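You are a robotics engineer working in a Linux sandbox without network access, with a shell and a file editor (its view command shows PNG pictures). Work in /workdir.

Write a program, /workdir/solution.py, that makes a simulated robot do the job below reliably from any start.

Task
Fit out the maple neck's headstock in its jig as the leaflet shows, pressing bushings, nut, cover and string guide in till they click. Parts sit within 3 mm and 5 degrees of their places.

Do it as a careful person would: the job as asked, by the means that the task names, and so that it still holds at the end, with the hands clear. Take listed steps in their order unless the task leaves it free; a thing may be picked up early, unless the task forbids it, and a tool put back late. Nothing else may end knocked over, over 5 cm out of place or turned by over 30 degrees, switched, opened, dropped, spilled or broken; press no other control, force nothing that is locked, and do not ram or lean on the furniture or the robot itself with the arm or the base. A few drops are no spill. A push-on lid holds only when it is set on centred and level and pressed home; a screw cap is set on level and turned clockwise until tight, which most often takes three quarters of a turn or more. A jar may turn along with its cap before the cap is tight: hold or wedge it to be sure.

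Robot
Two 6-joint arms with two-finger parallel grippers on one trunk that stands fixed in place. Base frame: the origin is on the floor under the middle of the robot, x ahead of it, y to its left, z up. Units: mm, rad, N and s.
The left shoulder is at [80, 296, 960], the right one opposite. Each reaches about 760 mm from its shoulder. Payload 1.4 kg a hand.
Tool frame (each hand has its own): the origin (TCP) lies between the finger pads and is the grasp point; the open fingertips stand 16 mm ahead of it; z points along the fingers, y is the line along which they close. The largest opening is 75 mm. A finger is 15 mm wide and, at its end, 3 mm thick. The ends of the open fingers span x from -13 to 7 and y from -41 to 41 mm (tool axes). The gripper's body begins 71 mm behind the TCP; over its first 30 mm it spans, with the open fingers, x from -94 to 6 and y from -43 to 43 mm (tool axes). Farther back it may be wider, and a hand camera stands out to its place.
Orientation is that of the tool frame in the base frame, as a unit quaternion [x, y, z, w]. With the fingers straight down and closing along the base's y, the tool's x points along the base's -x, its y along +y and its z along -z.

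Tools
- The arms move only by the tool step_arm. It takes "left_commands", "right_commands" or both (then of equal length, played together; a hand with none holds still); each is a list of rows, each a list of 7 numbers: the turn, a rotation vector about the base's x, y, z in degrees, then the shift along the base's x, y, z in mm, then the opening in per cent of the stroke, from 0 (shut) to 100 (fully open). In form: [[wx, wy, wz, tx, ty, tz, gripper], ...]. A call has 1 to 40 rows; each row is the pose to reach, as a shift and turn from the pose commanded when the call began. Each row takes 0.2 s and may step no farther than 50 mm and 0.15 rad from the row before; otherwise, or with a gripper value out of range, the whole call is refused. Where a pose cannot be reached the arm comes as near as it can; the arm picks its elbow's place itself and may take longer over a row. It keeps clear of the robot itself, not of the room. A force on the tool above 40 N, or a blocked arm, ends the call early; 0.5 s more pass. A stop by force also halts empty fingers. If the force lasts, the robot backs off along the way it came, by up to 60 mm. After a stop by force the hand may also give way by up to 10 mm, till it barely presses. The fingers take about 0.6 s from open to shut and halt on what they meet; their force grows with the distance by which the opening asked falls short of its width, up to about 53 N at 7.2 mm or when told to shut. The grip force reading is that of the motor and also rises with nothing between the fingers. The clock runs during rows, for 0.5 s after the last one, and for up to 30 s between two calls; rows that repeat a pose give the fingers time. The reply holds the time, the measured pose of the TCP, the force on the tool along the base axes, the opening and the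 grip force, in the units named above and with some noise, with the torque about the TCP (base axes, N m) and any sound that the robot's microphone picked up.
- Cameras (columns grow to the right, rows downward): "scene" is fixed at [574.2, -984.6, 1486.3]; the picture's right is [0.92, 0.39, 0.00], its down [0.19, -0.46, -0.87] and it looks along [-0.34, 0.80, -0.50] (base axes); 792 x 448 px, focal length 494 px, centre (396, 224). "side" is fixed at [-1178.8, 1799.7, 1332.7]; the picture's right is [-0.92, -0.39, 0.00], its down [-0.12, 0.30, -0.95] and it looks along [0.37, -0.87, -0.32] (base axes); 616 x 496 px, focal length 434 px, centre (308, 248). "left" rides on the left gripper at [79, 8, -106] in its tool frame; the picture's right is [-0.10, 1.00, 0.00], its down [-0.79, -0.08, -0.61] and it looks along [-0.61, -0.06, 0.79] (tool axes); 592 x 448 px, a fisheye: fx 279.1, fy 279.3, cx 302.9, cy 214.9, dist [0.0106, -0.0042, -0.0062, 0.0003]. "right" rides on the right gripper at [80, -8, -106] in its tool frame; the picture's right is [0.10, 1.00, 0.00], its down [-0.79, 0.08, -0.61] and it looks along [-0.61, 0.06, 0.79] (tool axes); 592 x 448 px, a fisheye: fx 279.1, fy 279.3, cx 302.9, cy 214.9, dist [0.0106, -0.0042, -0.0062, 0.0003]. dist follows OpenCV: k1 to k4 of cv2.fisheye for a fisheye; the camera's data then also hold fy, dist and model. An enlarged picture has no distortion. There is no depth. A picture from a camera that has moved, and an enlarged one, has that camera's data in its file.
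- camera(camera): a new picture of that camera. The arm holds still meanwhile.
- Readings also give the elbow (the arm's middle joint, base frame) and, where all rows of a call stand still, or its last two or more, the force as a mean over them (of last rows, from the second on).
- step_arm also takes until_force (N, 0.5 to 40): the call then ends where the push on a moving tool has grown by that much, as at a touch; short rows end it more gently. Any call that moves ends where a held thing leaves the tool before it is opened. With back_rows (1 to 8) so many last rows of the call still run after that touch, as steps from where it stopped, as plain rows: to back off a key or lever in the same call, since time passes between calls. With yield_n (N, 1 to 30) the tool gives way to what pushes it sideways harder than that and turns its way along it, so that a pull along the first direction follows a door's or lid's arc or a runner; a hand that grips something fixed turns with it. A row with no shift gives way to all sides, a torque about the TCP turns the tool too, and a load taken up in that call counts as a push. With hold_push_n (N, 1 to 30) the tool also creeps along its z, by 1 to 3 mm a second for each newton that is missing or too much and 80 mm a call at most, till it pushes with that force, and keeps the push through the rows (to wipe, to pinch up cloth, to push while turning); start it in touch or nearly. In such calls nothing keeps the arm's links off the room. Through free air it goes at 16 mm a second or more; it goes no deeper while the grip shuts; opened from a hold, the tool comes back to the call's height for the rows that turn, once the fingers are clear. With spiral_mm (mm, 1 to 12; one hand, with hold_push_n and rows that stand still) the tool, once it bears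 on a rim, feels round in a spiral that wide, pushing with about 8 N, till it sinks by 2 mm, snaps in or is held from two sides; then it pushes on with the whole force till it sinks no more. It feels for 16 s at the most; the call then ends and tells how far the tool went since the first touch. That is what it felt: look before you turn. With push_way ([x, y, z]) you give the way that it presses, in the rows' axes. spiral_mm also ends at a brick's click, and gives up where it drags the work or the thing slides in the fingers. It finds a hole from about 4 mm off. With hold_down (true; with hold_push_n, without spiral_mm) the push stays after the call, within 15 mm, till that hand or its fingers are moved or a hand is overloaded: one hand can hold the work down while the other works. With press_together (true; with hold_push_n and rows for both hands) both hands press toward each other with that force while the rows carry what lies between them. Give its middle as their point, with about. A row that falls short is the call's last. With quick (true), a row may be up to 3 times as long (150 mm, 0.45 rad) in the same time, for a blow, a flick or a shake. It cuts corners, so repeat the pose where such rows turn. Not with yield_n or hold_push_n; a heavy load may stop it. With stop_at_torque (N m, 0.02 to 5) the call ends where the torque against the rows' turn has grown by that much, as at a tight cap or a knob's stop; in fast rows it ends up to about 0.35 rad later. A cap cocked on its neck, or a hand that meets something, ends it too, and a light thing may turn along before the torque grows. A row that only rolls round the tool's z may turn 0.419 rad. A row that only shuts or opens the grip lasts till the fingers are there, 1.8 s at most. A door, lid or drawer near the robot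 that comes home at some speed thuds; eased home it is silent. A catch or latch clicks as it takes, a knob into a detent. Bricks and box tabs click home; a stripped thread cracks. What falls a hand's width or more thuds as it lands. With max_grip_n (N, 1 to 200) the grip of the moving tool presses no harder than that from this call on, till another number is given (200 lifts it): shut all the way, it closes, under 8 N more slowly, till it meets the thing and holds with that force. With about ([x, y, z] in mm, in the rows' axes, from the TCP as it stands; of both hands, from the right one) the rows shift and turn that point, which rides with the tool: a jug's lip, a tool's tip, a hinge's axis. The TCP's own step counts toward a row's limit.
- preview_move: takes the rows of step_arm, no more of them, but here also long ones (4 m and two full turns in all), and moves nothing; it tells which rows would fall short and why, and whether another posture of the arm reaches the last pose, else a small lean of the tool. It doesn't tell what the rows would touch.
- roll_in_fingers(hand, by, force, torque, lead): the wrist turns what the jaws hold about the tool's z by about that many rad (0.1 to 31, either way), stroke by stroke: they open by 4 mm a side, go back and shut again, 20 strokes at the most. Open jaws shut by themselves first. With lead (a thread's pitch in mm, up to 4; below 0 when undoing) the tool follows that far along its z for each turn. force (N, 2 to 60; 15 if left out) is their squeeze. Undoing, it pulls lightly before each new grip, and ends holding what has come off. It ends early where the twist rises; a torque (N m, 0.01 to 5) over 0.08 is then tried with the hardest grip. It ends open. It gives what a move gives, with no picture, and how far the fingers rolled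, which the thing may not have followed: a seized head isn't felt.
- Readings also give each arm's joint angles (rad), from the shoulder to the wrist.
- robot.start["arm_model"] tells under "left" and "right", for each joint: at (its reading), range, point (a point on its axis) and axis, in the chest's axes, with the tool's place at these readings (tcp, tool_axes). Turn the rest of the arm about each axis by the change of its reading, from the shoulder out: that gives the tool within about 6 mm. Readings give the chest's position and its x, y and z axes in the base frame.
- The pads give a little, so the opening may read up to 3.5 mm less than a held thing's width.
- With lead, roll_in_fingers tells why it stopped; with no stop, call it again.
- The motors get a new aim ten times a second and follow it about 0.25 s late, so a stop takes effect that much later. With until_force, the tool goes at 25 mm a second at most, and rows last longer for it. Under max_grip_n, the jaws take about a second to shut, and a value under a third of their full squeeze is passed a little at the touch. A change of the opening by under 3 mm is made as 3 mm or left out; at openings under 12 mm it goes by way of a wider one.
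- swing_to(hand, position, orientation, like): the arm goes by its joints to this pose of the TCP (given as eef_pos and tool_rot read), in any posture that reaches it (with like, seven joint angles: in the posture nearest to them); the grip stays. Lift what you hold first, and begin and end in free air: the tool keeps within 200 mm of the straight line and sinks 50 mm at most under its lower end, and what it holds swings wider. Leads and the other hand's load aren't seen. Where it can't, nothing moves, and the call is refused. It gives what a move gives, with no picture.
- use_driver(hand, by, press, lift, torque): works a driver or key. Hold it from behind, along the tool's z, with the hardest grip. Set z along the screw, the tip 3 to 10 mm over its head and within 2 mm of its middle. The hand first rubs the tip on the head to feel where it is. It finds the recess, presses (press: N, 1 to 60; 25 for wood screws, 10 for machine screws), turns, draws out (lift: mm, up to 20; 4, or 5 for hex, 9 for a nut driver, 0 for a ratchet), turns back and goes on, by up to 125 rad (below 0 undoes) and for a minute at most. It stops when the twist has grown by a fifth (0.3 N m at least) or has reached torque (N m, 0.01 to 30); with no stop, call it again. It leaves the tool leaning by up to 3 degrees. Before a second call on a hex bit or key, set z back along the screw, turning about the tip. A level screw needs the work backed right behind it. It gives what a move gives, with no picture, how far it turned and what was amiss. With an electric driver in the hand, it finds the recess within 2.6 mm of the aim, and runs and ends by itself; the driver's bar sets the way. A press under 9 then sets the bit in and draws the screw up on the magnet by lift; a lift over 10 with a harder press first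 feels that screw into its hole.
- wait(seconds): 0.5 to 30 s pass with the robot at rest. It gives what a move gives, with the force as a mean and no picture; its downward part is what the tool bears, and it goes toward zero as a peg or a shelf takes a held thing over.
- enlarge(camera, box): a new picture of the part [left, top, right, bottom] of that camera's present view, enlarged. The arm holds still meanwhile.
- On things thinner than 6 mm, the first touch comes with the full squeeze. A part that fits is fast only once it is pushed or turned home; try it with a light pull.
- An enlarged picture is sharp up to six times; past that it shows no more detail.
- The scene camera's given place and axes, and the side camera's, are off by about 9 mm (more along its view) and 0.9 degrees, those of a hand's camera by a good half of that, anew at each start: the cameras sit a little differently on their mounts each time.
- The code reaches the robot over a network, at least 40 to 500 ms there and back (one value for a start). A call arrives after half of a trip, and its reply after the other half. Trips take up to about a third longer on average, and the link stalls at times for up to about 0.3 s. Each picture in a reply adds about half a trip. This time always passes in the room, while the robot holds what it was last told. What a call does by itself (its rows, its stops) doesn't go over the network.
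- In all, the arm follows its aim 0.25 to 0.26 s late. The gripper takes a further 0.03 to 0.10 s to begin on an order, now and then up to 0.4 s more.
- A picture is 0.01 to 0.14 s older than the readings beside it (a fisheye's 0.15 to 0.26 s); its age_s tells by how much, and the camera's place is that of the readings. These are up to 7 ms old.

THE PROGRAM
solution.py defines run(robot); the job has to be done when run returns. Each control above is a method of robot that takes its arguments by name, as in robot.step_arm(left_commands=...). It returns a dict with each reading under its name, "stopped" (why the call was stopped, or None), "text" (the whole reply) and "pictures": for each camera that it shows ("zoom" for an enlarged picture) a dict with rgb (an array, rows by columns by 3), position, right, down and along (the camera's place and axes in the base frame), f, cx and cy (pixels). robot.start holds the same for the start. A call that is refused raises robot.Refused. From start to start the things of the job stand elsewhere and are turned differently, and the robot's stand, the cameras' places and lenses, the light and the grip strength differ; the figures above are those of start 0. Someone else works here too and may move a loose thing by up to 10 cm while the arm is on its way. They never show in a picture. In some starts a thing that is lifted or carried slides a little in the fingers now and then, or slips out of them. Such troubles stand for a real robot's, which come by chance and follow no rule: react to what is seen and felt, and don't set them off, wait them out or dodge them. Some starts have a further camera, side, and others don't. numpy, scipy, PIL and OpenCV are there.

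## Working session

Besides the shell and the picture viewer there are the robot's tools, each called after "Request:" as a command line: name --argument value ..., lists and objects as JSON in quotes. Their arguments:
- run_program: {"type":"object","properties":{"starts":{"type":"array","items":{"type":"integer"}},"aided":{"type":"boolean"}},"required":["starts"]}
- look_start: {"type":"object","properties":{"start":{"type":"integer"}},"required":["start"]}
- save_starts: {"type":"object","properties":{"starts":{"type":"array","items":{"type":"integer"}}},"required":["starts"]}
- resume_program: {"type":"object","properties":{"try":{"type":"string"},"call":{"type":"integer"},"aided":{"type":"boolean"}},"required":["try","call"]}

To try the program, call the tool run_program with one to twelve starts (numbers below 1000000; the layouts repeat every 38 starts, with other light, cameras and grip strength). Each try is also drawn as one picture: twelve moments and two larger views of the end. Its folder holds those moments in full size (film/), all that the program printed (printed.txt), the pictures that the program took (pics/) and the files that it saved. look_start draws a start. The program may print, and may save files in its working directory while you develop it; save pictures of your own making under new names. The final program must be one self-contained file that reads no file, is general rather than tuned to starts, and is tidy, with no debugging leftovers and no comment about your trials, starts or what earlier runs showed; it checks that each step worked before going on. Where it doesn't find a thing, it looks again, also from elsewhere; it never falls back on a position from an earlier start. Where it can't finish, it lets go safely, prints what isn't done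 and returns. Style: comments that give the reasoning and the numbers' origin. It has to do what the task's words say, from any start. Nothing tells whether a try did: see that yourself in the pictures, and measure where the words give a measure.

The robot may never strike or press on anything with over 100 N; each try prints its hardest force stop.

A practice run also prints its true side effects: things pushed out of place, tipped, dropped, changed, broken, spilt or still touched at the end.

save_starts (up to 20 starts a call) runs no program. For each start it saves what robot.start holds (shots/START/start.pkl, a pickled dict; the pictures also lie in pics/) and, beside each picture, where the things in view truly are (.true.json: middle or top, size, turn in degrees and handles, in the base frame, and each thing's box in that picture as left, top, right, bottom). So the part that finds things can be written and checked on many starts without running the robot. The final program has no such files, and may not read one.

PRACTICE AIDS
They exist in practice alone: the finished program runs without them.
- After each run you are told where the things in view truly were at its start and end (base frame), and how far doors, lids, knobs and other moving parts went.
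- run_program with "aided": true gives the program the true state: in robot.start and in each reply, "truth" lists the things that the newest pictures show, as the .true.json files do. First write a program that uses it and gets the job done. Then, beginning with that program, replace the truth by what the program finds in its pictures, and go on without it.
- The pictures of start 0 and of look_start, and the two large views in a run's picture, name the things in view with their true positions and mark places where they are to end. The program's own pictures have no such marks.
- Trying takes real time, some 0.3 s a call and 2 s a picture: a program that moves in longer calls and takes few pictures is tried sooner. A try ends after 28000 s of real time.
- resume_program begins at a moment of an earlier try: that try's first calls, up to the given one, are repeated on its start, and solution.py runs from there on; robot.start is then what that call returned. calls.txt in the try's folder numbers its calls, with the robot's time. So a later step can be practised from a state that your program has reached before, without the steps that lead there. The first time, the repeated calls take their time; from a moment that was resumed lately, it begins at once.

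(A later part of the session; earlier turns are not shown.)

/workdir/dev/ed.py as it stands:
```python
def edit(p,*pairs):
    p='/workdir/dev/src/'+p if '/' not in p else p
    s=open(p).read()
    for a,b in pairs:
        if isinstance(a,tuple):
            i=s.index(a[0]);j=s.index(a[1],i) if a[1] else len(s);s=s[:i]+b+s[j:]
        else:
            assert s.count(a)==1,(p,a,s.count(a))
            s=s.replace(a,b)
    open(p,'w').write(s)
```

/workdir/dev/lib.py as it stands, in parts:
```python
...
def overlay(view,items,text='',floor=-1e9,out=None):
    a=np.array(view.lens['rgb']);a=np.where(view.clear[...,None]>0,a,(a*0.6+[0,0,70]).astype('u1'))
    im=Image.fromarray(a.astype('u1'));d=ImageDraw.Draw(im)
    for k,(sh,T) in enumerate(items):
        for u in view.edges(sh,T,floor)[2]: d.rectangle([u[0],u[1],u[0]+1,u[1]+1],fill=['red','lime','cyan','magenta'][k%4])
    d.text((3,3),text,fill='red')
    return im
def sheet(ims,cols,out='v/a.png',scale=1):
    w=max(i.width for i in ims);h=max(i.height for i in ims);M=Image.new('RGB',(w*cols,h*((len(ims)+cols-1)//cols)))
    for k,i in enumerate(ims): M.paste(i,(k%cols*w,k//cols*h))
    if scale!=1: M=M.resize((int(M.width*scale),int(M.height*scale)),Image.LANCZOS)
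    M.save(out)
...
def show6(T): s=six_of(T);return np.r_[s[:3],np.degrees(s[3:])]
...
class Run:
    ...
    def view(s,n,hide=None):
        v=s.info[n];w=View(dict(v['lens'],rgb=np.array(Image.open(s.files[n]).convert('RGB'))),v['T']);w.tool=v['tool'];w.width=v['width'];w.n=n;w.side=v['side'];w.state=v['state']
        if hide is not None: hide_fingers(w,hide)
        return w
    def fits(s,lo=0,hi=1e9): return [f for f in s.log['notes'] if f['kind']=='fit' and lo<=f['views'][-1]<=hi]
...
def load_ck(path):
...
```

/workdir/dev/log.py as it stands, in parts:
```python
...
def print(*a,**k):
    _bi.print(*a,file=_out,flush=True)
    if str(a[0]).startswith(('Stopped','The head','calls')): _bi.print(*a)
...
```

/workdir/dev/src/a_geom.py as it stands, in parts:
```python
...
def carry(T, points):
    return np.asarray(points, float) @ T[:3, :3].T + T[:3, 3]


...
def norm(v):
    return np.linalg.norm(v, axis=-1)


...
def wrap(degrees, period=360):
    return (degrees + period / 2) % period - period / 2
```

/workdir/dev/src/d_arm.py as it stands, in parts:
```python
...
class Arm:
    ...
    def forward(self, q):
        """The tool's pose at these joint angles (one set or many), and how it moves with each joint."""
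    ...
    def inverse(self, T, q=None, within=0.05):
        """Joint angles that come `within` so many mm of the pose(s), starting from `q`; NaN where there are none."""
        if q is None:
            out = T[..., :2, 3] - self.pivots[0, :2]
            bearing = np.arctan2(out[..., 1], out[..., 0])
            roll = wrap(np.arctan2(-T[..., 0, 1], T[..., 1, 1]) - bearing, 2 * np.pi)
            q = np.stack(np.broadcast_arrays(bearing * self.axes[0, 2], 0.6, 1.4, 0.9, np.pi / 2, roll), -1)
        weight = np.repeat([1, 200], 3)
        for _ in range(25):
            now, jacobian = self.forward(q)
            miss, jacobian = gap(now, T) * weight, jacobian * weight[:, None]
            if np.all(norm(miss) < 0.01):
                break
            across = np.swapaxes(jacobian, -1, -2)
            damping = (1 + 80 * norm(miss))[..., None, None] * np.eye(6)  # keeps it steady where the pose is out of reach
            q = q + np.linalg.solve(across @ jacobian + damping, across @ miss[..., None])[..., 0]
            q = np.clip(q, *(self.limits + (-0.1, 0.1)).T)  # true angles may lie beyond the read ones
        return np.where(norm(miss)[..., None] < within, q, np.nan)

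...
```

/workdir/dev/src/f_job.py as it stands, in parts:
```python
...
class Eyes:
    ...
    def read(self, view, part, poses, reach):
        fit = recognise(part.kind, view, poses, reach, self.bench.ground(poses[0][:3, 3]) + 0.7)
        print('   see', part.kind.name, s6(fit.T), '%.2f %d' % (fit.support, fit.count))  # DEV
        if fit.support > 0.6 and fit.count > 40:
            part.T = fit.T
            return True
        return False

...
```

View /workdir/v/a.png

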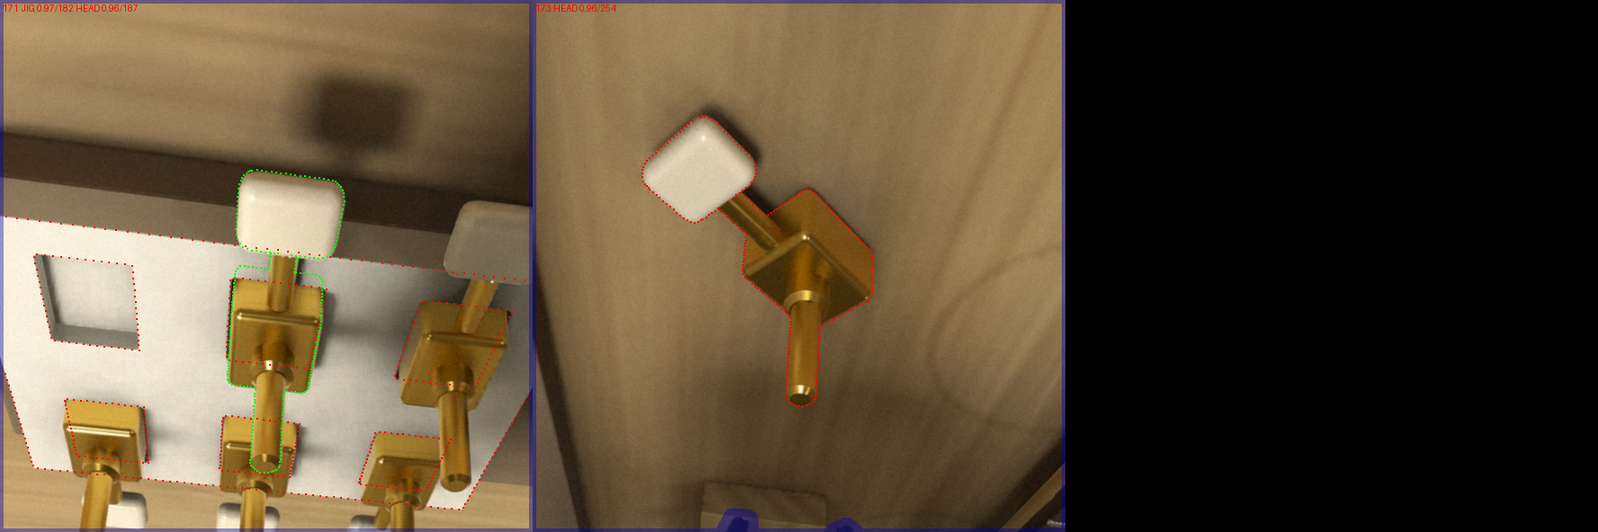

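```bash
cd /workdir && sed -n '/^BENCH/,$p' dev/src/b_shapes.py; grep -n "^class\|^def\|    def " dev/src/b_shapes.py
```

```text
BENCH = 740.0

# Neck: the origin lies on its underside, below the middle pair of holes; y points to the heel.
HEADSTOCK, FRETBOARD, NUT_END, HEEL = 14.0, 26.0, 118.0, 578.0
HOLES = [(x, y) for x in (-21, 21) for y in (-38, 0, 38)]
GUIDE_HOLE, COVER_SLOT, NUT_SLOT = (0, 19), (0, 76), (0, 114.7)
FRETS = NUT_END + 648 * (1 - 2 ** (-np.arange(20) / 12))
DOTS = [(x, FRETS[n - 1:n + 1].mean()) for n in (3, 5, 7, 9, 12, 15, 17, 19) for x in ((-11, 11) if n == 12 else (0,))]
RIM = [(12, -68), (28, -63), (34, -52), (36, 58)]
NECK = Shape(
    [Solid([(side * half, y, z) for side in (-1, 1) for half, y in ((21.5, NUT_END), (29, HEEL))
            for z in (20.5, FRETBOARD)], BLACK)],
    [mark(ring(x, y, HEADSTOCK, 5.1), DARKER) for x, y in HOLES]
    + [mark(ring(*GUIDE_HOLE, HEADSTOCK, 2.25), DARKER), mark(oblong(*COVER_SLOT, HEADSTOCK, 8.8, 16.7), DARKER),
       mark([(x, y, HEADSTOCK) for x, y in [(-x, y) for x, y in RIM[::-1]] + RIM], ANY, 3.0, closed=False)]
    + [mark(ring(x, y, FRETBOARD + 0.3, 2.93), LIGHTER, 0.7) for x, y in DOTS], step=5.0,
    bulk=[block((-36, -68, 0), (36, 94, HEADSTOCK)), block((-23, 102, 0), (23, 111, 24.6)),
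          block((-26, NUT_END, 0), (26, 350, FRETBOARD)), block((-29, 350, 0), (29, HEEL, FRETBOARD))])
HEADSTOCK_BODY = Shape([Solid([(side * x, y, z) for side in (-1, 1) for x, y in RIM + [(22, NUT_END)] for z in (0, HEADSTOCK)])])

# Jig: the origin lies on the bench, below the middle of the plate; y points to the cradle.
PLATE, POCKET, NECK_SEAT = 22.0, 17.0, 30.0
JIG = Shape(marks=[mark(oblong(x, y, PLATE, 22.9, 18.9), ANY, 1.5) for x, y in HOLES]
            + [mark(oblong(0, 0, PLATE, 80, 120), WHITE, 2.0)],
            bulk=[block((-40, -62, 0), (40, 580, 10)), block((-40, -60, 0), (40, 60, PLATE)),
                  block((-40, 508, 0), (40, 568, 42))]
            # The leaflet's stand leans away behind the jig.
            + [block((65 + 0.55 * z, -20, 0), (400, 540, z + 40)) for z in range(0, 320, 40)])
CRADLE = Shape(marks=[mark(oblong(x, 538, 42, 8, 60), ANY, 1.5) for x in (-35.5, 35.5)])  # in the jig's frame

# Rack: the origin lies on the bench, below the cover's place. It stands beside the jig.
RACK_TOP, RACK_BY_JIG = 12.0, shift(-100, 368)
PINS = [(0, 50 + 37 * k) for k in range(6)]
RACK = Shape(marks=[mark(oblong(0, 80, RACK_TOP, 40, 350), ANY, 2.0)],
             bulk=[block((-20, -95, 0), (20, 255, RACK_TOP))] + [ring(x, y, RACK_TOP + 6, 2.5, 8) for x, y in PINS])

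# Loose parts: the origin is the middle of the underside.
HEAD = Shape(colour_all(GOLD, block((-10.8, -8.8, 0), (10.8, 8.8, 13), 1.5), lathe((2.9, 12), (2.9, 39.2), (2.1, 40)),
                        carry(shift(z=9) @ spin(y=90), lathe((2.4, 10), (2.4, 26))))
             + [Solid(block((23, -9, 6), (37, 9, 12), 2.9), WHITE)], step=0.8)
POST = Shape(colour_all(GOLD, lathe((2.9, 12), (2.9, 39.2), (2.1, 40))), [mark(ring(0, 0, 40, 2.1), ANY, 0.4)], step=0.4)
BUSHING = Shape(colour_all(GOLD, lathe((7.1, 6.4), (7.1, 10.2), (6.6, 10.7)), lathe((4.4, 0), (4.75, 0.4), (4.75, 6.9))),
                [mark(ring(0, 0, 10.7, 3.7), ANY, 0.5)], step=0.4)
NUT = Shape([Solid(block((-21.5, -3, 0), (21.5, 3, 10.8), 0.7), WHITE)], step=0.6)
COVER = Shape(colour_all(BLACK, block((-12, -15, 7.3), (12, 15, 11), 0.8), block((-4, -8, 0), (4, 8, 7.8), 0.4)), step=0.6)
GUIDE = Shape(colour_all(ANY, lathe((6, 13.5), (6, 17.5), (4.5, 19)), lathe((3.5, 8), (3.5, 14)), lathe((2, 0), (2, 8.5))),
              [mark(ring(0, 0, 19, 4.5), ANY, 0.4)], step=0.4)

# Gripper, in the tool's frame. A finger's sections: z, from and to in x, from and to beyond the opening.
FINGER = [(14.3, -7.4, 5.85, 0, 2.8), (-12.4, -28.2, 5.7, 0.45, 7.6), (-46.7, -51.1, 5.9, 2.5, 21.6), (-72, -80, 6, 2.5, 33)]
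PALM = Shape([Solid(block((-94, -48, -130), (8, 48, -58)))])


@functools.lru_cache(64)
def fingers(opening):
    sections = [[[(x, side * (opening / 2 + y), z) for x in (x0, x1) for y in (y0, y1)] for z, x0, x1, y0, y1 in FINGER]
                for side in (-1, 1)]
    return Shape([Solid(a + b, DARKER) for finger in sections for a, b in zip(finger, finger[1:])], step=0.7)
8:def trace(corners, step, closed=True):
22:def mark(corners, tone, step=1.0, closed=True):
27:def ring(x, y, z, radius, count=32):
32:def oblong(x, y, z, size_x, size_y):
36:def lathe(*profile):
41:def block(low, high, radius=0.0):
48:class Solid:
51:    def __init__(self, points, tone=ANY):
57:    def outline(self, eye, step):
65:    def crossed(self, eye, points):
74:class Shape:
80:    def __init__(self, solids=(), marks=(), step=1.0, bulk=None):
85:    def edges(self, eye):
100:def colour_all(tone, *bodies):
160:def fingers(opening):
```

```bash
cd /workdir && tail -8 runs/042_start9/dev.txt; grep -h "   #" runs/042*/dev.txt runs/036*/dev.txt | sed 's/^ *#[0-9]* //; s/[-0-9.]\+/N/g' | cut -c1-330 | sort | uniq -c | sort -rn | head -30
```

```text
   #44 left hand out of reach, approached as far as the arm can: row 1 (row 1: the arm would meet the robot's body; short by 9.0 mm and 0.122 rad)
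sight left (0, 480, 26.0) 10 -80 [ 0.51  0.3  -0.41] 0.93 223 chi 1.4
   #46 left hand out of reach, approached as far as the arm can: row 1 (row 1: the arm would meet the robot's body; short by 17.0 mm and 0.122 rad)
sight left (0, 260, 26.0) 25 -40 [-0.8   1.01  0.68] 0.99 147 chi 2.7
   #48 left hand out of reach, approached as far as the arm can: row 3 (row 3: joint 6 at its end (1 is at the shoulder); short by 18.0 mm and 0.052 rad)
fingers [-0.23 -0.04 -0.15 -0.12 -0.39 -0.1 ] 0.7916666666666666
Stopped: step_arm was refused: row 9 steps farther than a row can; nothing moved. Not done: finding the things, the machine heads, the neck, the bushings, the nut, the truss rod cover, the string guide
calls 52 pics 23 real 62 s cpu 8 s
     79 stops so far: N
     34 heard: snap
      5 left hand out of reach, approached as far as the arm can: row N (row N: the arm would meet the robot's body; short by N mm and N rad)
      4 heard: snap | stops so far: N | stopped in row N (right hand): the arm was blocked (hand on something outside); the commanded pose is now the measured one
      3 stops so far: N, the hardest at N N
      2 stops so far: N | stopped in row N (right hand): the arm was blocked (hand on something outside); the commanded pose is now the measured one
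      1 stops so far: N, the hardest at N N | stopped in row N (left hand): the force on the tool passed its limit at N N (the readings are from after the stop); the commanded pose is now the measured one
      1 stops so far: N | stopped in row N (right hand): the held thing left the tool; the commanded pose is now the measured one
      1 stopped in row N (right hand): the held thing left the tool; the commanded pose is now the measured one
      1 left hand out of reach, approached as far as the arm can: row N (row N: joint N at its end (N is at the shoulder); short by N mm and N rad)
      1 heard: pop | stops so far: N, the hardest at N N | stopped in row N (right hand): the force on the tool passed its limit at N N (the readings are from after the stop); the commanded pose is now the measured one
      1 heard: pop | stops so far: N | stopped in row N (right hand): the held thing left the tool; the commanded pose is now the measured one
      1 heard: pop | stops so far: N
```

```bash
cd /workdir && cat > /tmp/t.py <<'E'
exec(open('dev/lib.py').read())
R=Run('runs/042_start9')
for n in R.log['notes']:
    if n['kind']=='run' and n['n']>=32: print(n['n'],n['side'],n['who'],'aim',n['aims'][-1],'q-aim',n['q']-n['aims'][-1],show6(n['tool'])[:3])
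n=R.log['notes'][-1] 
for n in R.log['notes']:
    if n['kind']=='run' and n['n'] in(50,):
        print(n['aim0']);print(n['aims'])
for i,c in enumerate(R.log['calls']):
    if i>45: print(i+1,c[0],c[2].get('error'),c[2].get('left_eef_pos'), c[2].get('left_joint angles'))
print(R.log['calls'][47][2]['text'])
E
python3 /tmp/t.py; cat runs/042_start9/dev.txt | cut -c1-200
```

```text
33 right ['run', 'travel', 'park'] aim [-0.33  0.1   1.81  1.23  1.57 -0.23] q-aim [-0.01  0.01  0.01 -0.01  0.01  0.01] [ 300.82 -401.25  952.95]
34 left ['run', 'travel', 'go'] aim [ 0.15 -0.23  2.26  0.99  1.57  0.16] q-aim [ 0.    0.01 -0.01  0.01 -0.   -0.  ] [247.72 264.66 918.15]
36 left ['run', 'travel', 'go'] aim [-0.06 -0.45  2.7   0.52  1.27 -0.7 ] q-aim [-0.    0.   -0.    0.01  0.01  0.01] [246.26 285.2  857.62]
38 left ['run', 'travel', 'go'] aim [0.01 0.08 2.33 0.75 1.59 0.9 ] q-aim [-0.05 -0.34  0.26 -0.16 -0.22 -1.11] [240.9  280.82 851.  ]
40 left ['run', 'travel', 'go'] aim [ 0.6  -0.36  2.74  0.28  1.87  0.55] q-aim [-0.12 -0.45  0.15  0.2  -0.37 -1.21] [220.84 230.67 852.18]
42 left ['run', 'travel', 'go'] aim [0.57 0.05 2.29 0.85 1.85 1.81] q-aim [-0.09 -0.87  0.6  -0.36 -0.35 -2.47] [221.15 230.96 851.12]
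44 left ['run', 'travel', 'go'] aim [ 0.31 -0.08  2.43  0.72  1.42 -1.08] q-aim [ 0.17 -0.73  0.46 -0.24  0.08  0.43] [221.31 231.35 850.2 ]
46 left ['run', 'travel', 'go'] aim [0.95 0.09 2.27 0.33 1.69 0.24] q-aim [-0.47 -0.91  0.63  0.15 -0.19 -0.9 ] [221.44 230.98 850.91]
48 left ['run', 'travel', 'go'] aim [0.51 0.26 1.97 0.83 1.63 0.52] q-aim [-1.21 -0.98  0.82  0.08 -0.68 -2.57] [214.08 341.04 867.94]
50 left ['run', 'travel', 'go'] aim [0.05 0.5  1.62 0.74 1.6  0.06] q-aim [-0.75 -1.23  1.17  0.17 -0.64 -2.11] [214.21 341.12 868.1 ]
51 left ['run', 'travel', 'finish'] aim [-0.33  0.14  1.79  1.21  1.59 -0.32] q-aim [-0.37 -0.87  1.   -0.3  -0.64 -1.73] [214.21 341.12 868.1 ]
[0.51 0.26 1.97 0.83 1.63 0.52]
[[-0.7  -0.71  2.78  0.92  0.96 -2.04]
 [-0.7  -0.71  2.78  0.92  0.96 -2.04]
 [-0.64 -0.55  2.69  0.89  1.01 -1.88]
 [-0.58 -0.42  2.6   0.88  1.06 -1.71]
 [-0.53 -0.29  2.51  0.86  1.11 -1.55]
 [-0.47 -0.18  2.42  0.85  1.16 -1.39]
 [-0.42 -0.08  2.33  0.84  1.21 -1.23]
 [-0.36  0.01  2.24  0.83  1.25 -1.07]
 [-0.3   0.1   2.15  0.81  1.3  -0.91]
 [-0.25  0.17  2.07  0.8   1.35 -0.75]
 [-0.19  0.25  1.98  0.79  1.4  -0.58]
 [-0.13  0.31  1.89  0.78  1.45 -0.42]
 [-0.08  0.38  1.8   0.77  1.5  -0.26]
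 [-0.02  0.44  1.71  0.75  1.55 -0.1 ]
 [ 0.03  0.5   1.62  0.74  1.6   0.06]
 [ 0.03  0.5   1.62  0.74  1.6   0.06]
 [ 0.05  0.5   1.62  0.74  1.6   0.06]
 [ 0.05  0.5   1.62  0.74  1.6   0.06]
 [ 0.05  0.5   1.62  0.74  1.6   0.06]
 [ 0.05  0.5   1.62  0.74  1.6   0.06]
 [ 0.05  0.5   1.62  0.74  1.6   0.06]]
47 enlarge None None None
48 step_arm None [214.4, 345.4, 868.6] [-0.698, -0.731, 0.0, 2.793, 0.909, 0.953, -2.04]
49 enlarge None None None
50 step_arm row 9 steps farther than a row can; nothing moved None None
51 step_arm row 8 steps farther than a row can; nothing moved None None
52 swing_to None [299.2, 404.4, 950.0] [-0.361, 0.108, 0.0, 1.829, 1.192, 1.555, -0.365]
time_s: 95.0
left_eef_pos: [214.4, 345.4, 868.6]
left_tool_rot: [0.611, 0.727, 0.019, 0.313]
left_contact_force: [0.5, -4.8, -4.4]
left_moment: [0.16, 0.03, 0.09]
left_width: 75.0
left_grasp_force: 0.0
left_joint angles: [-0.698, -0.731, 0.0, 2.793, 0.909, 0.953, -2.04]
left_elbow: [-59.9, 200.0, 1157.0]
left hand out of reach, approached as far as the arm can: row 3 (row 3: joint 6 at its end (1 is at the shoulder); short by 18.0 mm and 0.052 rad)
right_eef_pos: [299.1, -394.0, 954.5]
right_tool_rot: [0.056, 0.998, -0.003, 0.001]
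right_contact_force: [-0.2, 0.1, -0.9]
right_moment: [-0.05, -0.02, -0.03]
right_width: 75.0
right_grasp_force: 0.1
right_joint angles: [-0.333, 0.106, 0.0, 1.815, 1.216, 1.576, -0.222]
right_elbow: [104.9, -315.8, 1222.9]
left joints allow a turn about the tool's z of: [0.0, -1.571]
chest position: [0.2, -0.2, 959.9]
chest axes: [[1.0, 0.0, 0.0], [0.0, 1.0, 0.0], [0.0, 0.0, 1.0]]
find [ 292.73 -231.08  731.93    0.04    0.45   -3.59] 1.0 381
sight right (0, 20, 14.0) 25 -40 [ 1.48 -7.03  2.96] 1.00 309 chi 0.5
sight right (0, 20, 14.0) 0 50 [-2.07  3.61 -1.56] 1.00 326 chi 0.6
sight right (0, 80, 14.0) 30 0 [  8.93 -15.04   0.16] 0.00 221 chi -1.0
sight right (0, 100, 14.0) 15 80 [-1.02  2.07 -0.27] 0.94 208 chi 1.2
sight right (0, 20, 14.0) 10 -80 [-0.8   0.83 -0.05] 1.00 337 chi 0.9
sight right (0, 260, 26.0) 25 -40 [-0.64  0.26  1.15] 0.98 145 chi 1.9
find [ 478.   -257.11  739.41   -0.08   -0.1     0.37] 0.9867924528301887 530
sight right (0, 0, 22.0) 35 -35 [-1.13 -0.65 -0.88] 0.96 522 chi 1.0
sight right (0, 0, 22.0) 30 40 [-0.57 -0.06 -0.18] 0.96 530 chi 1.1
sight right (0, 0, 22.0) 30 0 [-0.27 -0.42 -0.44] 0.95 530 chi 1.4
sight right (0, 0, 22.0) 10 0 [0.4  0.14 0.06] 0.97 530 chi 0.8
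fingers [ 0.2  -1.18  0.76  0.08 -0.11 -1.66] 0.7689655172413793
sight left (0, 500, 26.0) 5 0 [ 2.52 10.12 -6.87] 0.84 262 chi 0.1
sight left (0, 500, 26.0) 25 -40 [ 1.92 -1.46  0.3 ] 0.81 226 chi 0.5
   #38 left hand out of reach, approached as far as the arm can: row 8 (row 8: the arm would meet the robot's body; short by 2.0 mm and 0.087 rad)
sight left (0, 480, 26.0) 0 50 [ 0.24 -0.51  0.33] 0.80 195 chi 1.2
   #40 left hand out of reach, approached as far as the arm can: row 14 (row 14: the arm would meet the robot's body; short by 13.0 mm and 0.07 rad)
sight left (0, 430, 26.0) 30 0 [-1.26  1.06  0.68] 0.99 207 chi 1.7
   #42 left hand out of reach, approached as far as the arm can: row 1 (row 1: the arm would meet the robot's body; short by 8.0 mm and 0.122 rad)
sight left (0, 400, 26.0) 15 80 [-0.59  0.27  0.2 ] 1.00 223 chi 1.2
   #44 left hand out of reach, approached as far as the arm can: row 1 (row 1: the arm would meet the robot's body; short by 9.0 mm and 0.122 rad)
sight left (0, 480, 26.0) 10 -80 [ 0.51  0.3  -0.41] 0.93 223 chi 1.4
   #46 left hand out of reach, approached as far as the arm can: row 1 (row 1: the arm would meet the robot's body; short by 17.0 mm and 0.122 rad)
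sight left (0, 260, 26.0) 25 -40 [-0.8   1.01  0.68] 0.99 147 chi 2.7
   #48 left hand out of reach, approached as far as the arm can: row 3 (row 3: joint 6 at its end (1 is at the shoulder); short by 18.0 mm and 0.052 rad)
fingers [-0.23 -0.04 -0.15 -0.12 -0.39 -0.1 ] 0.7916666666666666
Stopped: step_arm was refused: row 9 steps farther than a row can; nothing moved. Not done: finding the things, the machine heads, the neck, the bushings, the nut, the truss rod cover, the string guid
calls 52 pics 23 real 62 s cpu 8 s
```

```bash
cd /workdir && sed -n '/neck grip right/,$p' runs/042_start13/dev.txt | cut -c1-220; for s in 17 14; do sed -n '/neck grip right/,/heel down/p' runs/042_start$s/dev.txt | cut -c1-220; done; cat > /tmp/t.py <<'E'
exec(open('dev/lib.py').read())
R=Run('runs/042_start13')
job=load_ck('runs/042_start13/ck_2.pkl')
print(show6(job.bench.jig.T))
for n in R.log['notes']:
    if n['kind']=='run' and n['n']>=200: print(n['n'],n['side'],n['who'],'aim',n['aims'][-1],'q-aim',n['q']-n['aims'][-1],show6(n['tool']))
for i,c in enumerate(R.log['calls']):
    if i>199 and 'left_eef_pos' in c[2]: print(i+1,c[0],len(c[1].get('left_commands',[])),c[2].get('left_eef_pos'), c[2].get('left_contact_force'),c[2].get('right_contact_force'))
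E
python3 /tmp/t.py
```

```text
neck grip right roll 12 y 128 tilt 35 room 0.28
neck grip left roll 12 y 471 tilt 5 room 0.23
   rehearse [ 0.86  0.36  0.4   0.16 -0.12  0.  ] 0.99 140
   neck right [ 1.22 -0.21  0.37  0.22 -0.21 -0.08] 0.98 199 w 62.4
   land 2 [-0.51  0.31 -1.12] [-0.47 -0.38 -1.15]
   neck left [ 1.09  0.04 -0.29  0.17  0.11  0.05] 0.89 262 w 75.1
   land 1 [-0.22 -1.24  0.8 ] [0. 0. 0.]
   neck right [ 0.5   0.05 -0.6  -0.16  0.16  0.2 ] 0.96 148 w 43.5
      at [-205.05   -2.08  -29.32    0.1    -0.08    1.23] elbow 1.97
   neck left [ 0.36  0.41  0.25 -0.2  -0.34  0.57] 0.89 185 w 54.8
      at [-204.36   -2.54  -30.17    0.1    -0.07    1.17] elbow 1.88
   neck right [ 0.02  0.02 -0.   -0.   -0.01 -0.03] 0.96 148 w 43.5
      at [-203.14   -1.59   58.49   -0.27   -0.22    1.68] elbow 1.85
   neck left [-0.02 -0.02  0.    0.08  0.1  -0.  ] 0.87 185 w 54.8
      at [-202.17   -1.26   59.99   -0.27   -0.12    1.81] elbow 1.78
   neck right [-0.08 -0.02  0.21 -1.02 -0.16 -0.21] 0.96 149 w 43.5
      at [ -0.05  -7.36  52.37  -1.27 -11.29   1.99] elbow 0.71
   #206 stops so far: 1, the hardest at 40 N | stopped in row 7 (left hand): the force on the tool passed its limit at 40 N (the readings are from after the stop); the commanded pose is now the measured one
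MISHAP a move was stopped: stopped in row 7 (left hand): the force on the tool passed its limit at 40 N (the readings are from after the stop); the commanded pose is now the measured one
   neck right [ 0.06  0.08 -0.08  0.34 -0.32  0.09] 0.96 149 w 43.5
      at [ -4.88  -2.39  46.15  -2.29 -10.04   1.64] elbow 0.69
calls 209 pics 72 real 225 s cpu 25 s
neck grip right roll 10 y 128 tilt 40 room 0.25
neck grip left roll 10 y 471 tilt 20 room 0.20
   rehearse [ 1.2  -0.21 -0.2   0.19  0.1   0.07] 0.96 218
   neck right [ 1.26 -0.63  0.36  0.08 -0.16 -0.1 ] 0.88 176 w 62.0
   land 1 [ 0.19 -0.42 -1.44] [0. 0. 0.]
   neck left [1.14 0.25 0.06 0.   0.29 0.12] 0.91 284 w 75.2
   land 1 [ 0.92 -1.03  1.37] [0. 0. 0.]
   neck right [-0.17  0.07 -0.72  0.14 -0.05  0.19] 1.00 148 w 43.2
      at [-192.19  -15.34  -29.56    0.24    0.06   -0.14] elbow 1.93
   neck left [-0.89  0.16 -0.64 -0.24  0.32  0.03] 0.92 183 w 54.8
      at [-192.04  -14.75  -27.95   -0.13    0.59   -0.12] elbow 1.81
   neck right [-0.03 -0.   -0.01  0.14  0.01  0.01] 1.00 148 w 43.2
      at [-189.88  -14.74   60.02   -0.19   -0.08    0.37] elbow 1.82
   neck left [-0.02  0.04  0.04  0.07  0.04 -0.  ] 0.91 182 w 54.8
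      at [-189.68  -15.45   61.2    -0.3     0.39    0.21] elbow 1.70
   neck right [-0.01 -0.    0.03 -0.23 -0.07 -0.06] 1.00 148 w 43.2
      at [ 1.69 -7.73 49.47  0.28 -8.8   1.36] elbow 0.61
   neck left [-0.    0.04  0.04  0.66  0.19  0.1 ] 0.90 182 w 54.8
      at [  5.07 -12.25  60.02  -4.92  -9.89  -0.12] elbow 0.47
   heel [ 10.88 -14.49   6.71]
   neck left [-0.01  0.01  0.01  0.13  0.04 -0.07] 0.89 182 w 54.8
      at [  5.88  -9.39  58.74  -5.17 -11.02   1.06] elbow 0.79
   heel down [  0.91 -12.56   1.4 ]
neck grip right roll 12 y 135 tilt 35 room 0.31
neck grip left roll 12 y 471 tilt 15 room 0.24
   rehearse [ 1.52  0.06 -0.29  0.13 -0.04 -0.06] 0.93 195
   neck right [ 1.26 -0.2   0.36  0.26 -0.19 -0.16] 0.93 157 w 61.5
   land 1 [0.96 0.96 1.4 ] [0. 0. 0.]
   neck left [0.28 0.42 0.38 0.16 0.3  0.12] 0.91 289 w 75.0
   land 1 [0.16 0.01 1.25] [0. 0. 0.]
   neck right [-0.92 -0.13 -0.47 -0.09  0.06  0.2 ] 0.97 135 w 43.7
      at [-195.74   31.28  -29.55    0.2    -0.05   -1.16] elbow 1.88
   neck left [-0.17 -0.48 -0.82 -0.25 -0.15 -0.18] 0.89 191 w 54.8
      at [-196.65   30.85  -28.86    0.03    0.55   -1.21] elbow 1.79
   neck right [-0.01  0.   -0.01  0.27 -0.03 -0.02] 0.99 135 w 43.7
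      at [-194.45   30.98   56.12    0.39   -0.44   -0.79] elbow 1.78
   neck left [ 0.   -0.03 -0.06  0.25 -0.03  0.02] 0.89 190 w 54.8
      at [-193.29   30.86   57.05    0.17    0.01   -0.67] elbow 1.69
   neck right [ 0.01 -0.   -0.    0.08 -0.    0.01] 0.99 136 w 43.7
      at [  5.03  -9.83  53.96   1.27 -12.59   0.32] elbow 0.77
   neck left [ 0.03  0.06  0.08 -0.04 -0.02  0.08] 0.91 190 w 54.8
      at [  1.5  -10.28  54.25  -4.21 -11.89  -0.14] elbow 0.58
   heel [  7.79 -11.95   7.05]
   neck left [-0.01 -0.    0.06  0.47  0.24  0.09] 0.86 191 w 54.8
      at [  5.14 -10.38  53.91  -4.63 -13.12   0.94] elbow 0.80
   heel down [  1.89 -13.03   0.89]
[ 622.09 -288.27  739.75   -0.03   -0.07    1.27]
200 right ['bring', 'run', 'lower_neck'] aim [ 0.18  0.55  1.93  0.51  0.95 -1.42] q-aim [-0.    0.03  0.02 -0.01  0.01  0.  ] [ 412.15 -167.75  780.06 -110.07  104.55   33.99]
200 left ['bring', 'run', 'lower_neck'] aim [ 0.44  0.56  1.88  0.57  1.43 -1.05] q-aim [-0.    0.03  0.   -0.01  0.    0.  ] [393.66 176.06 775.97 121.69 127.93  -5.53]
201 right ['bring', 'run', 'lower_neck'] aim [ 0.18  0.4   1.83  0.75  0.93 -1.41] q-aim [-0.    0.03  0.02 -0.01  0.03 -0.01] [ 412.04 -167.09  850.13 -110.05  104.76   33.84]
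201 left ['bring', 'run', 'lower_neck'] aim [ 0.42  0.43  1.76  0.81  1.43 -1.07] q-aim [ 0.    0.03  0.02 -0.01  0.    0.01] [394.18 176.91 846.77 121.74 127.72  -5.61]
204 right ['bring', 'run', 'lower_neck'] aim [ 0.09  1.11  0.68  1.04  0.96 -1.49] q-aim [ 0.01  0.01  0.03  0.01  0.01 -0.02] [ 610.53 -168.18  840.96 -109.37   97.24   22.96]
204 left ['bring', 'run', 'lower_neck'] aim [ 0.3   1.31  0.22  1.29  1.52 -1.23] q-aim [ 0.   -0.11  0.18 -0.15 -0.03  0.04] [621.76 166.86 866.97 112.61 117.48  10.33]
208 right ['bring', 'set_heel', 'run'] aim [ 0.13  1.13  0.66  1.04  1.05 -1.45] q-aim [-0.01  0.    0.04  0.03 -0.06 -0.03] [ 606.95 -162.99  832.76 -109.98   99.41   23.24]
208 left ['bring', 'set_heel', 'run'] aim [ 0.27  1.19  0.55  1.01  1.42 -1.25] q-aim [ 0.01  0.07 -0.09  0.14  0.06  0.05] [604.03 178.94 818.21 117.02 121.86   4.51]
201 step_arm 8 [402.7, 161.3, 848.7] [1.1, -0.8, -4.7] [0.7, 0.1, -5.0]
204 step_arm 13 [633.5, 151.4, 875.6] [-11.0, 1.5, -1.4] [-12.2, 0.7, -3.9]
206 step_arm 11 [627.7, 159.9, 839.1] [1.8, -0.5, 0.4] [0.2, 0.3, -2.3]
207 swing_to 0 [616.9, 163.0, 821.3] [12.8, -4.2, -3.4] [-0.9, 0.0, -0.6]
208 swing_to 0 [615.5, 163.8, 824.9] [-13.3, 4.0, -2.9] [-3.2, 0.0, -1.4]
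```

```bash
cd /workdir && cat > /tmp/t.py <<'E'
exec(open('dev/lib.py').read())
job=load_ck('runs/042_start10/ck_1.pkl')
arm=job.right
q=np.array([.49,.55,1.65,.89,1.74,1.53])
T=arm.forward(q)[0];print(show6(T),T[:3,:3])
print(arm.inverse(T), arm.inverse(T,within=1e9))
out = T[:2, 3] - arm.pivots[0, :2];b=np.arctan2(out[1],out[0]);print(b,arm.axes, wrap(np.arctan2(-T[0, 1], T[1, 1]) - b, 2 * np.pi))
rng=np.random.default_rng(0)
Q=rng.uniform([-.6,-.3,.4,-.2,.6,-2.0],[1,1.3,2.6,1.5,2.5,2.0],(4000,6))
T=arm.forward(Q)[0];ok=(T[:,2,2]<-0.5)&(T[:,2,3]>740)&(T[:,0,3]>200);Q=Q[ok];T=T[ok]
t=time.time();S=arm.inverse(T);print(time.time()-t,len(Q),np.isnan(S[:,0]).mean(),(norm(S-Q)>0.01).mean())
print(Q[np.isnan(S[:,0])][:10])
print(arm.pivots,arm.home,arm.tool_home)
E
python3 /tmp/t.py
```

```text
[407.62 -97.13 844.23  84.89 147.49  -3.96] [[-0.49  0.86  0.12]
 [ 0.85  0.51 -0.12]
 [-0.17  0.04 -0.98]]
[0.49 0.55 1.65 0.89 1.74 1.53] [0.49 0.55 1.65 0.89 1.74 1.53]
0.5280588059487944 [[ 0.    0.    1.  ]
 [-0.52  0.85  0.  ]
 [-0.52  0.85  0.  ]
 [-0.52  0.85  0.  ]
 [-0.85 -0.52 -0.01]
 [ 0.01  0.02 -1.  ]] -1.5687407736621841
0.15688395500183105 1714 0.2701283547257876 0.0
[[ 0.37  0.87  1.6   1.39  2.15 -1.99]
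 [-0.06 -0.06  1.39  1.15  1.04 -1.79]
 [ 0.88  1.25  0.43  1.27  2.46  1.83]
 [ 0.68  1.18  0.99  0.72  1.44  1.72]
 [-0.54  0.87  1.75 -0.15  1.97 -1.94]
 [ 0.61  0.52  2.44 -0.09  2.2  -1.73]
 [ 0.93  0.29  1.62  0.81  2.21 -1.42]
 [-0.45  0.63  0.83  1.17  1.53  1.95]
 [ 0.99  0.95  1.47  0.52  2.27 -1.65]
 [ 0.59  1.06  0.71  1.    2.16  1.93]]
[[  60.  -299.9  919.1]
 [  77.  -289.4  960. ]
 [ 140.7 -250.2 1213.2]
 [ 355.  -118.4 1232.2]
 [ 389.5  -97.2 1158.8]
 [ 356.  -117.3 1123. ]] [0.55 0.29 1.45 1.39 1.56 0.55] [[  -1.     -0.01    0.01  312.8 ]
 [  -0.01    1.      0.02 -115.5 ]
 [  -0.01    0.02   -1.    991.7 ]
 [   0.      0.      0.      1.  ]]
```

```bash
cd /workdir && cp -r dev/src dev/src_old5 && cat > /tmp/e.py <<'E'
exec(open('/workdir/dev/ed.py').read())
edit('d_arm.py',
("""            roll = wrap(np.arctan2(-T[..., 0, 1], T[..., 1, 1]) - bearing, 2 * np.pi)
            q = np.stack(np.broadcast_arrays(bearing * self.axes[0, 2], 0.6, 1.4, 0.9, np.pi / 2, roll), -1)
""","""            roll = wrap(bearing - np.arctan2(-T[..., 0, 1], T[..., 1, 1]), 2 * np.pi)
            q = np.stack(np.broadcast_arrays(bearing, 0.6, 1.4, 0.9, np.pi / 2, roll), -1)
"""))
E
python3 /tmp/e.py; python3 /tmp/t.py | sed -n '5p;12,24p'; grep -n "roll = wrap" -A1 dev/src_old*/d_arm.py; python3 -c "
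import pickle
for s in ('shots/0/start.pkl',):
    m=pickle.load(open(s,'rb'))['arm_model']
    for k in m: print(k,m[k]['axis'][0],m[k]['axis'][6])
"
```

```text
0.5280588059487944 [[ 0.    0.    1.  ]
[]
[[  60.  -299.9  919.1]
 [  77.  -289.4  960. ]
 [ 140.7 -250.2 1213.2]
 [ 355.  -118.4 1232.2]
 [ 389.5  -97.2 1158.8]
 [ 356.  -117.3 1123. ]] [0.55 0.29 1.45 1.39 1.56 0.55] [[  -1.     -0.01    0.01  312.8 ]
 [  -0.01    1.      0.02 -115.5 ]
 [  -0.01    0.02   -1.    991.7 ]
 [   0.      0.      0.      1.  ]]
dev/src_old2/d_arm.py:121:            roll = wrap(np.arctan2(-T[..., 0, 1], T[..., 1, 1]) - bearing, 2 * np.pi)
dev/src_old2/d_arm.py-122-            q = np.stack(np.broadcast_arrays(bearing * self.axes[0, 2], 0.6, 1.4, 0.9, np.pi / 2, roll), -1)
--
dev/src_old3/d_arm.py:121:            roll = wrap(np.arctan2(-T[..., 0, 1], T[..., 1, 1]) - bearing, 2 * np.pi)
dev/src_old3/d_arm.py-122-            q = np.stack(np.broadcast_arrays(bearing * self.axes[0, 2], 0.6, 1.4, 0.9, np.pi / 2, roll), -1)
--
dev/src_old4/d_arm.py:120:            roll = wrap(np.arctan2(-T[..., 0, 1], T[..., 1, 1]) - bearing, 2 * np.pi)
dev/src_old4/d_arm.py-121-            q = np.stack(np.broadcast_arrays(bearing * self.axes[0, 2], 0.6, 1.4, 0.9, np.pi / 2, roll), -1)
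--
dev/src_old5/d_arm.py:120:            roll = wrap(np.arctan2(-T[..., 0, 1], T[..., 1, 1]) - bearing, 2 * np.pi)
dev/src_old5/d_arm.py-121-            q = np.stack(np.broadcast_arrays(bearing * self.axes[0, 2], 0.6, 1.4, 0.9, np.pi / 2, roll), -1)
left [0.0, 0.0, -1.0] [-0.024, 0.0095, 0.9997]
right [0.0, 0.0, 1.0] [-0.0101, 0.0067, -0.9999]
```

```bash
cd /workdir && cat > /tmp/e.py <<'E'
exec(open('/workdir/dev/ed.py').read())
edit('d_arm.py',
("""            q = np.stack(np.broadcast_arrays(bearing, 0.6, 1.4, 0.9, np.pi / 2, roll), -1)
""","""            side = self.axes[0, 2]  # the left arm's angles count the other way round
            q = np.stack(np.broadcast_arrays(side * bearing, 0.6, 1.4, 0.9, np.pi / 2, side * roll), -1)
"""))
E
python3 /tmp/e.py; cat > /tmp/t.py <<'E'
exec(open('dev/lib.py').read())
job=load_ck('runs/042_start10/ck_1.pkl')
for arm in job.arms:
    rng=np.random.default_rng(0)
    Q=rng.uniform([-1,-.7,.3,-.6,.3,-2.0],[1,1.5,2.8,1.54,2.8,2.0],(8000,6))
    T=arm.forward(Q)[0];ok=(T[:,2,2]<-0.4)&(T[:,2,3]>740)&(T[:,0,3]>200);Q=Q[ok];T=T[ok]
    t=time.time();S=arm.inverse(T);print(time.time()-t,len(Q),np.isnan(S[:,0]).mean(),(norm(S-Q)>0.01).mean())
    print(Q[np.isnan(S[:,0])][:5])
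arm=job.left
for q in ([-0.04,-0.26,2.59,0.59,1.37,-0.21],[.48,-.81,2.89,.48,1.5,-.66],[-0.06,-0.45,2.7,0.52,1.27,-0.7],[.15,-.23,2.26,.99,1.57,.16]):
    T=arm.forward(np.array(q))[0];print(carry(T,(0,0,-115))-arm.pivots[0],carry(T,(86,0,-115))-arm.pivots[0])
E
python3 /tmp/t.py
```

```text
0.11320948600769043 2292 0.0 0.0
[]
0.1105813980102539 2292 0.0 0.0
[]
[156.78   5.07  38.36] [74.87 19.37 16.39]
[110.76 -31.37  30.53] [86.51 40.55 -9.91]
[148.85  20.87  36.67] [90.45 70.37 -2.5 ]
[175.03 -33.55 113.47] [ 89.65 -34.5  103.19]
```

```bash
cd /workdir && sed -n '/^scan/,$p' runs/042_start18/dev.txt | cut -c1-150 | head -24; cat > /tmp/t.py <<'E'
exec(open('dev/lib.py').read())
R=Run('runs/042_start18')
for c in R.log['calls'][::-1]:
    if c[2].get('truth'):
        pass
import pprint
seen={}
for c in R.log['calls']:
    for t in c[2].get('truth') or []:
        if 'machine' in t['name']: seen[tuple(np.round(t.get('middle',t.get('top'))))]=t
for k,t in seen.items(): print({a:b for a,b in t.items() if 'box' not in a})
fs=[f for f in R.fits() if f['shape']=='HEAD']
print([(f['views'][0],round(f['support'],2)) for f in fs][:40])
E
python3 /tmp/t.py
```

```text
scan right [ 488.75 -250.39  740.  ] 24
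   see machine head [ 531.98 -126.58  741.75   -5.17   -9.6   -64.96] 0.87 261
   see machine head [ 464.32 -109.97  740.      0.23    0.09  -11.69] 0.96 249
   see machine head [ 493.24 -233.5   740.03    0.05   -0.04  123.58] 0.96 236
   see machine head [ 516.37 -377.46  739.98   -0.09   -0.03   85.11] 0.95 246
   see machine head [ 399.05 -427.    740.     -0.11   -0.18 -166.89] 0.92 253
   see machine head [ 663.71 -477.38  740.      0.     -0.    -85.79] 0.12 217
   see machine head [ 376.73 -318.47  754.5    -0.     -0.    -81.02] 0.07 214
   see machine head [ 376.24 -318.67  754.5    -0.     -0.    -80.11] 0.07 214
   see machine head [ 576.02 -452.58  740.      0.02    0.02 -135.65] 0.12 237
   see machine head [ 429.77 -291.89  755.81   -6.34   -6.98  -96.17] 0.09 221
   see machine head [ 430.44 -337.62  754.5    -0.     -0.     95.72] 0.11 219
   see machine head [ 374.25 -269.36  754.5    -0.01   -0.   -173.32] 0.09 141
scan right [ 481.91 -350.65  740.  ] 20
   see machine head [ 566.9  -456.06  740.     -0.01   -0.   -109.52] 0.12 179
   see machine head [ 390.37 -232.41  754.5     0.      0.    101.68] 0.05 229
   see machine head [ 568.86 -560.19  740.     -0.01    0.     88.04] 0.14 250
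   see machine head [ 554.5  -590.22  740.      0.01    0.01  -83.87] 0.16 237
   see machine head [ 590.07 -535.65  740.     -0.     -0.     66.1 ] 0.05 241
   see machine head [ 600.35 -484.68  740.     -0.     -0.    -92.48] 0.17 157
   see machine head [ 583.54 -587.24  740.      0.01   -0.01  -91.36] 0.14 236
   see machine head [ 431.48 -303.24  755.71    4.02   -6.58  100.16] 0.14 221
   see machine head [ 423.78 -257.31  754.5     0.01   -0.01  -82.69] 0.08 224
   see machine head [ 379.59 -246.56  754.5    -0.     -0.     80.66] 0.06 211AttributeError: 'NoneType' object has no attribute 'rint'

The above exception was the direct cause of the following exception:

Traceback (most recent call last):
  File "/tmp/t.py", line 10, in <module>
    if 'machine' in t['name']: seen[tuple(np.round(t.get('middle',t.get('top'))))]=t
                                          ~~~~~~~~^^^^^^^^^^^^^^^^^^^^^^^^^^^^^^
TypeError: loop of ufunc does not support argument 0 of type NoneType which has no callable rint method
```

```bash
cd /workdir && cat > /tmp/t.py <<'E'
exec(open('dev/lib.py').read())
R=Run('runs/042_start18')
seen={}
for c in R.log['calls']:
    for t in c[2].get('truth') or []:
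        if 'machine' in t['name']:
            seen[str({a:b for a,b in t.items() if 'box' not in a})]=1
for k in seen: print(k)
ns=[n for n,v in R.info.items() if 'dist' in v['lens']]
print(ns)
sheet([overlay(R.view(n),[],str(n)) for n in ns[2:6]],2,scale=1.3)
E
python3 /tmp/t.py; grep -n "see machine.* 0\.[3-9][0-9] " runs/042_start18/dev.txt
```

```text
{'name': 'gold machine head', 'centre': [526.0, -150.0, 764.0], 'size': [18.0, 48.0, 40.0], 'yaw': -157.0, 'tilt': 11, 'foot_top_z': [740.0, 788.0]}
{'name': 'gold machine head', 'centre': [468.0, -126.0, 760.0], 'size': [18.0, 48.0, 40.0], 'yaw': -103.0, 'tilt': 0, 'foot_top_z': [740.0, 780.0]}
{'name': 'gold machine head', 'centre': [522.0, 105.0, 760.0], 'size': [18.0, 48.0, 40.0], 'yaw': -2.0, 'tilt': 0, 'foot_top_z': [740.0, 780.0]}
{'name': 'gold machine head', 'centre': [474.0, -236.0, 760.0], 'size': [18.0, 48.0, 40.0], 'yaw': 32.0, 'tilt': 0, 'foot_top_z': [740.0, 780.0]}
{'name': 'gold machine head', 'centre': [501.0, -379.0, 760.0], 'size': [18.0, 48.0, 40.0], 'yaw': -7.0, 'tilt': 0, 'foot_top_z': [740.0, 780.0]}
{'name': 'gold machine head', 'centre': [368.0, -440.0, 760.0], 'size': [18.0, 48.0, 40.0], 'yaw': 102.0, 'tilt': 0, 'foot_top_z': [740.0, 780.0]}
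[4, 20, 72, 86, 100, 114, 128, 142]
36:   see machine head [ 531.98 -126.58  741.75   -5.17   -9.6   -64.96] 0.87 261
37:   see machine head [ 464.32 -109.97  740.      0.23    0.09  -11.69] 0.96 249
38:   see machine head [ 493.24 -233.5   740.03    0.05   -0.04  123.58] 0.96 236
39:   see machine head [ 516.37 -377.46  739.98   -0.09   -0.03   85.11] 0.95 246
40:   see machine head [ 399.05 -427.    740.     -0.11   -0.18 -166.89] 0.92 253
77:   see machine head [ 406.19 -303.3   755.54    0.89   -6.22   81.02] 0.07 239
```

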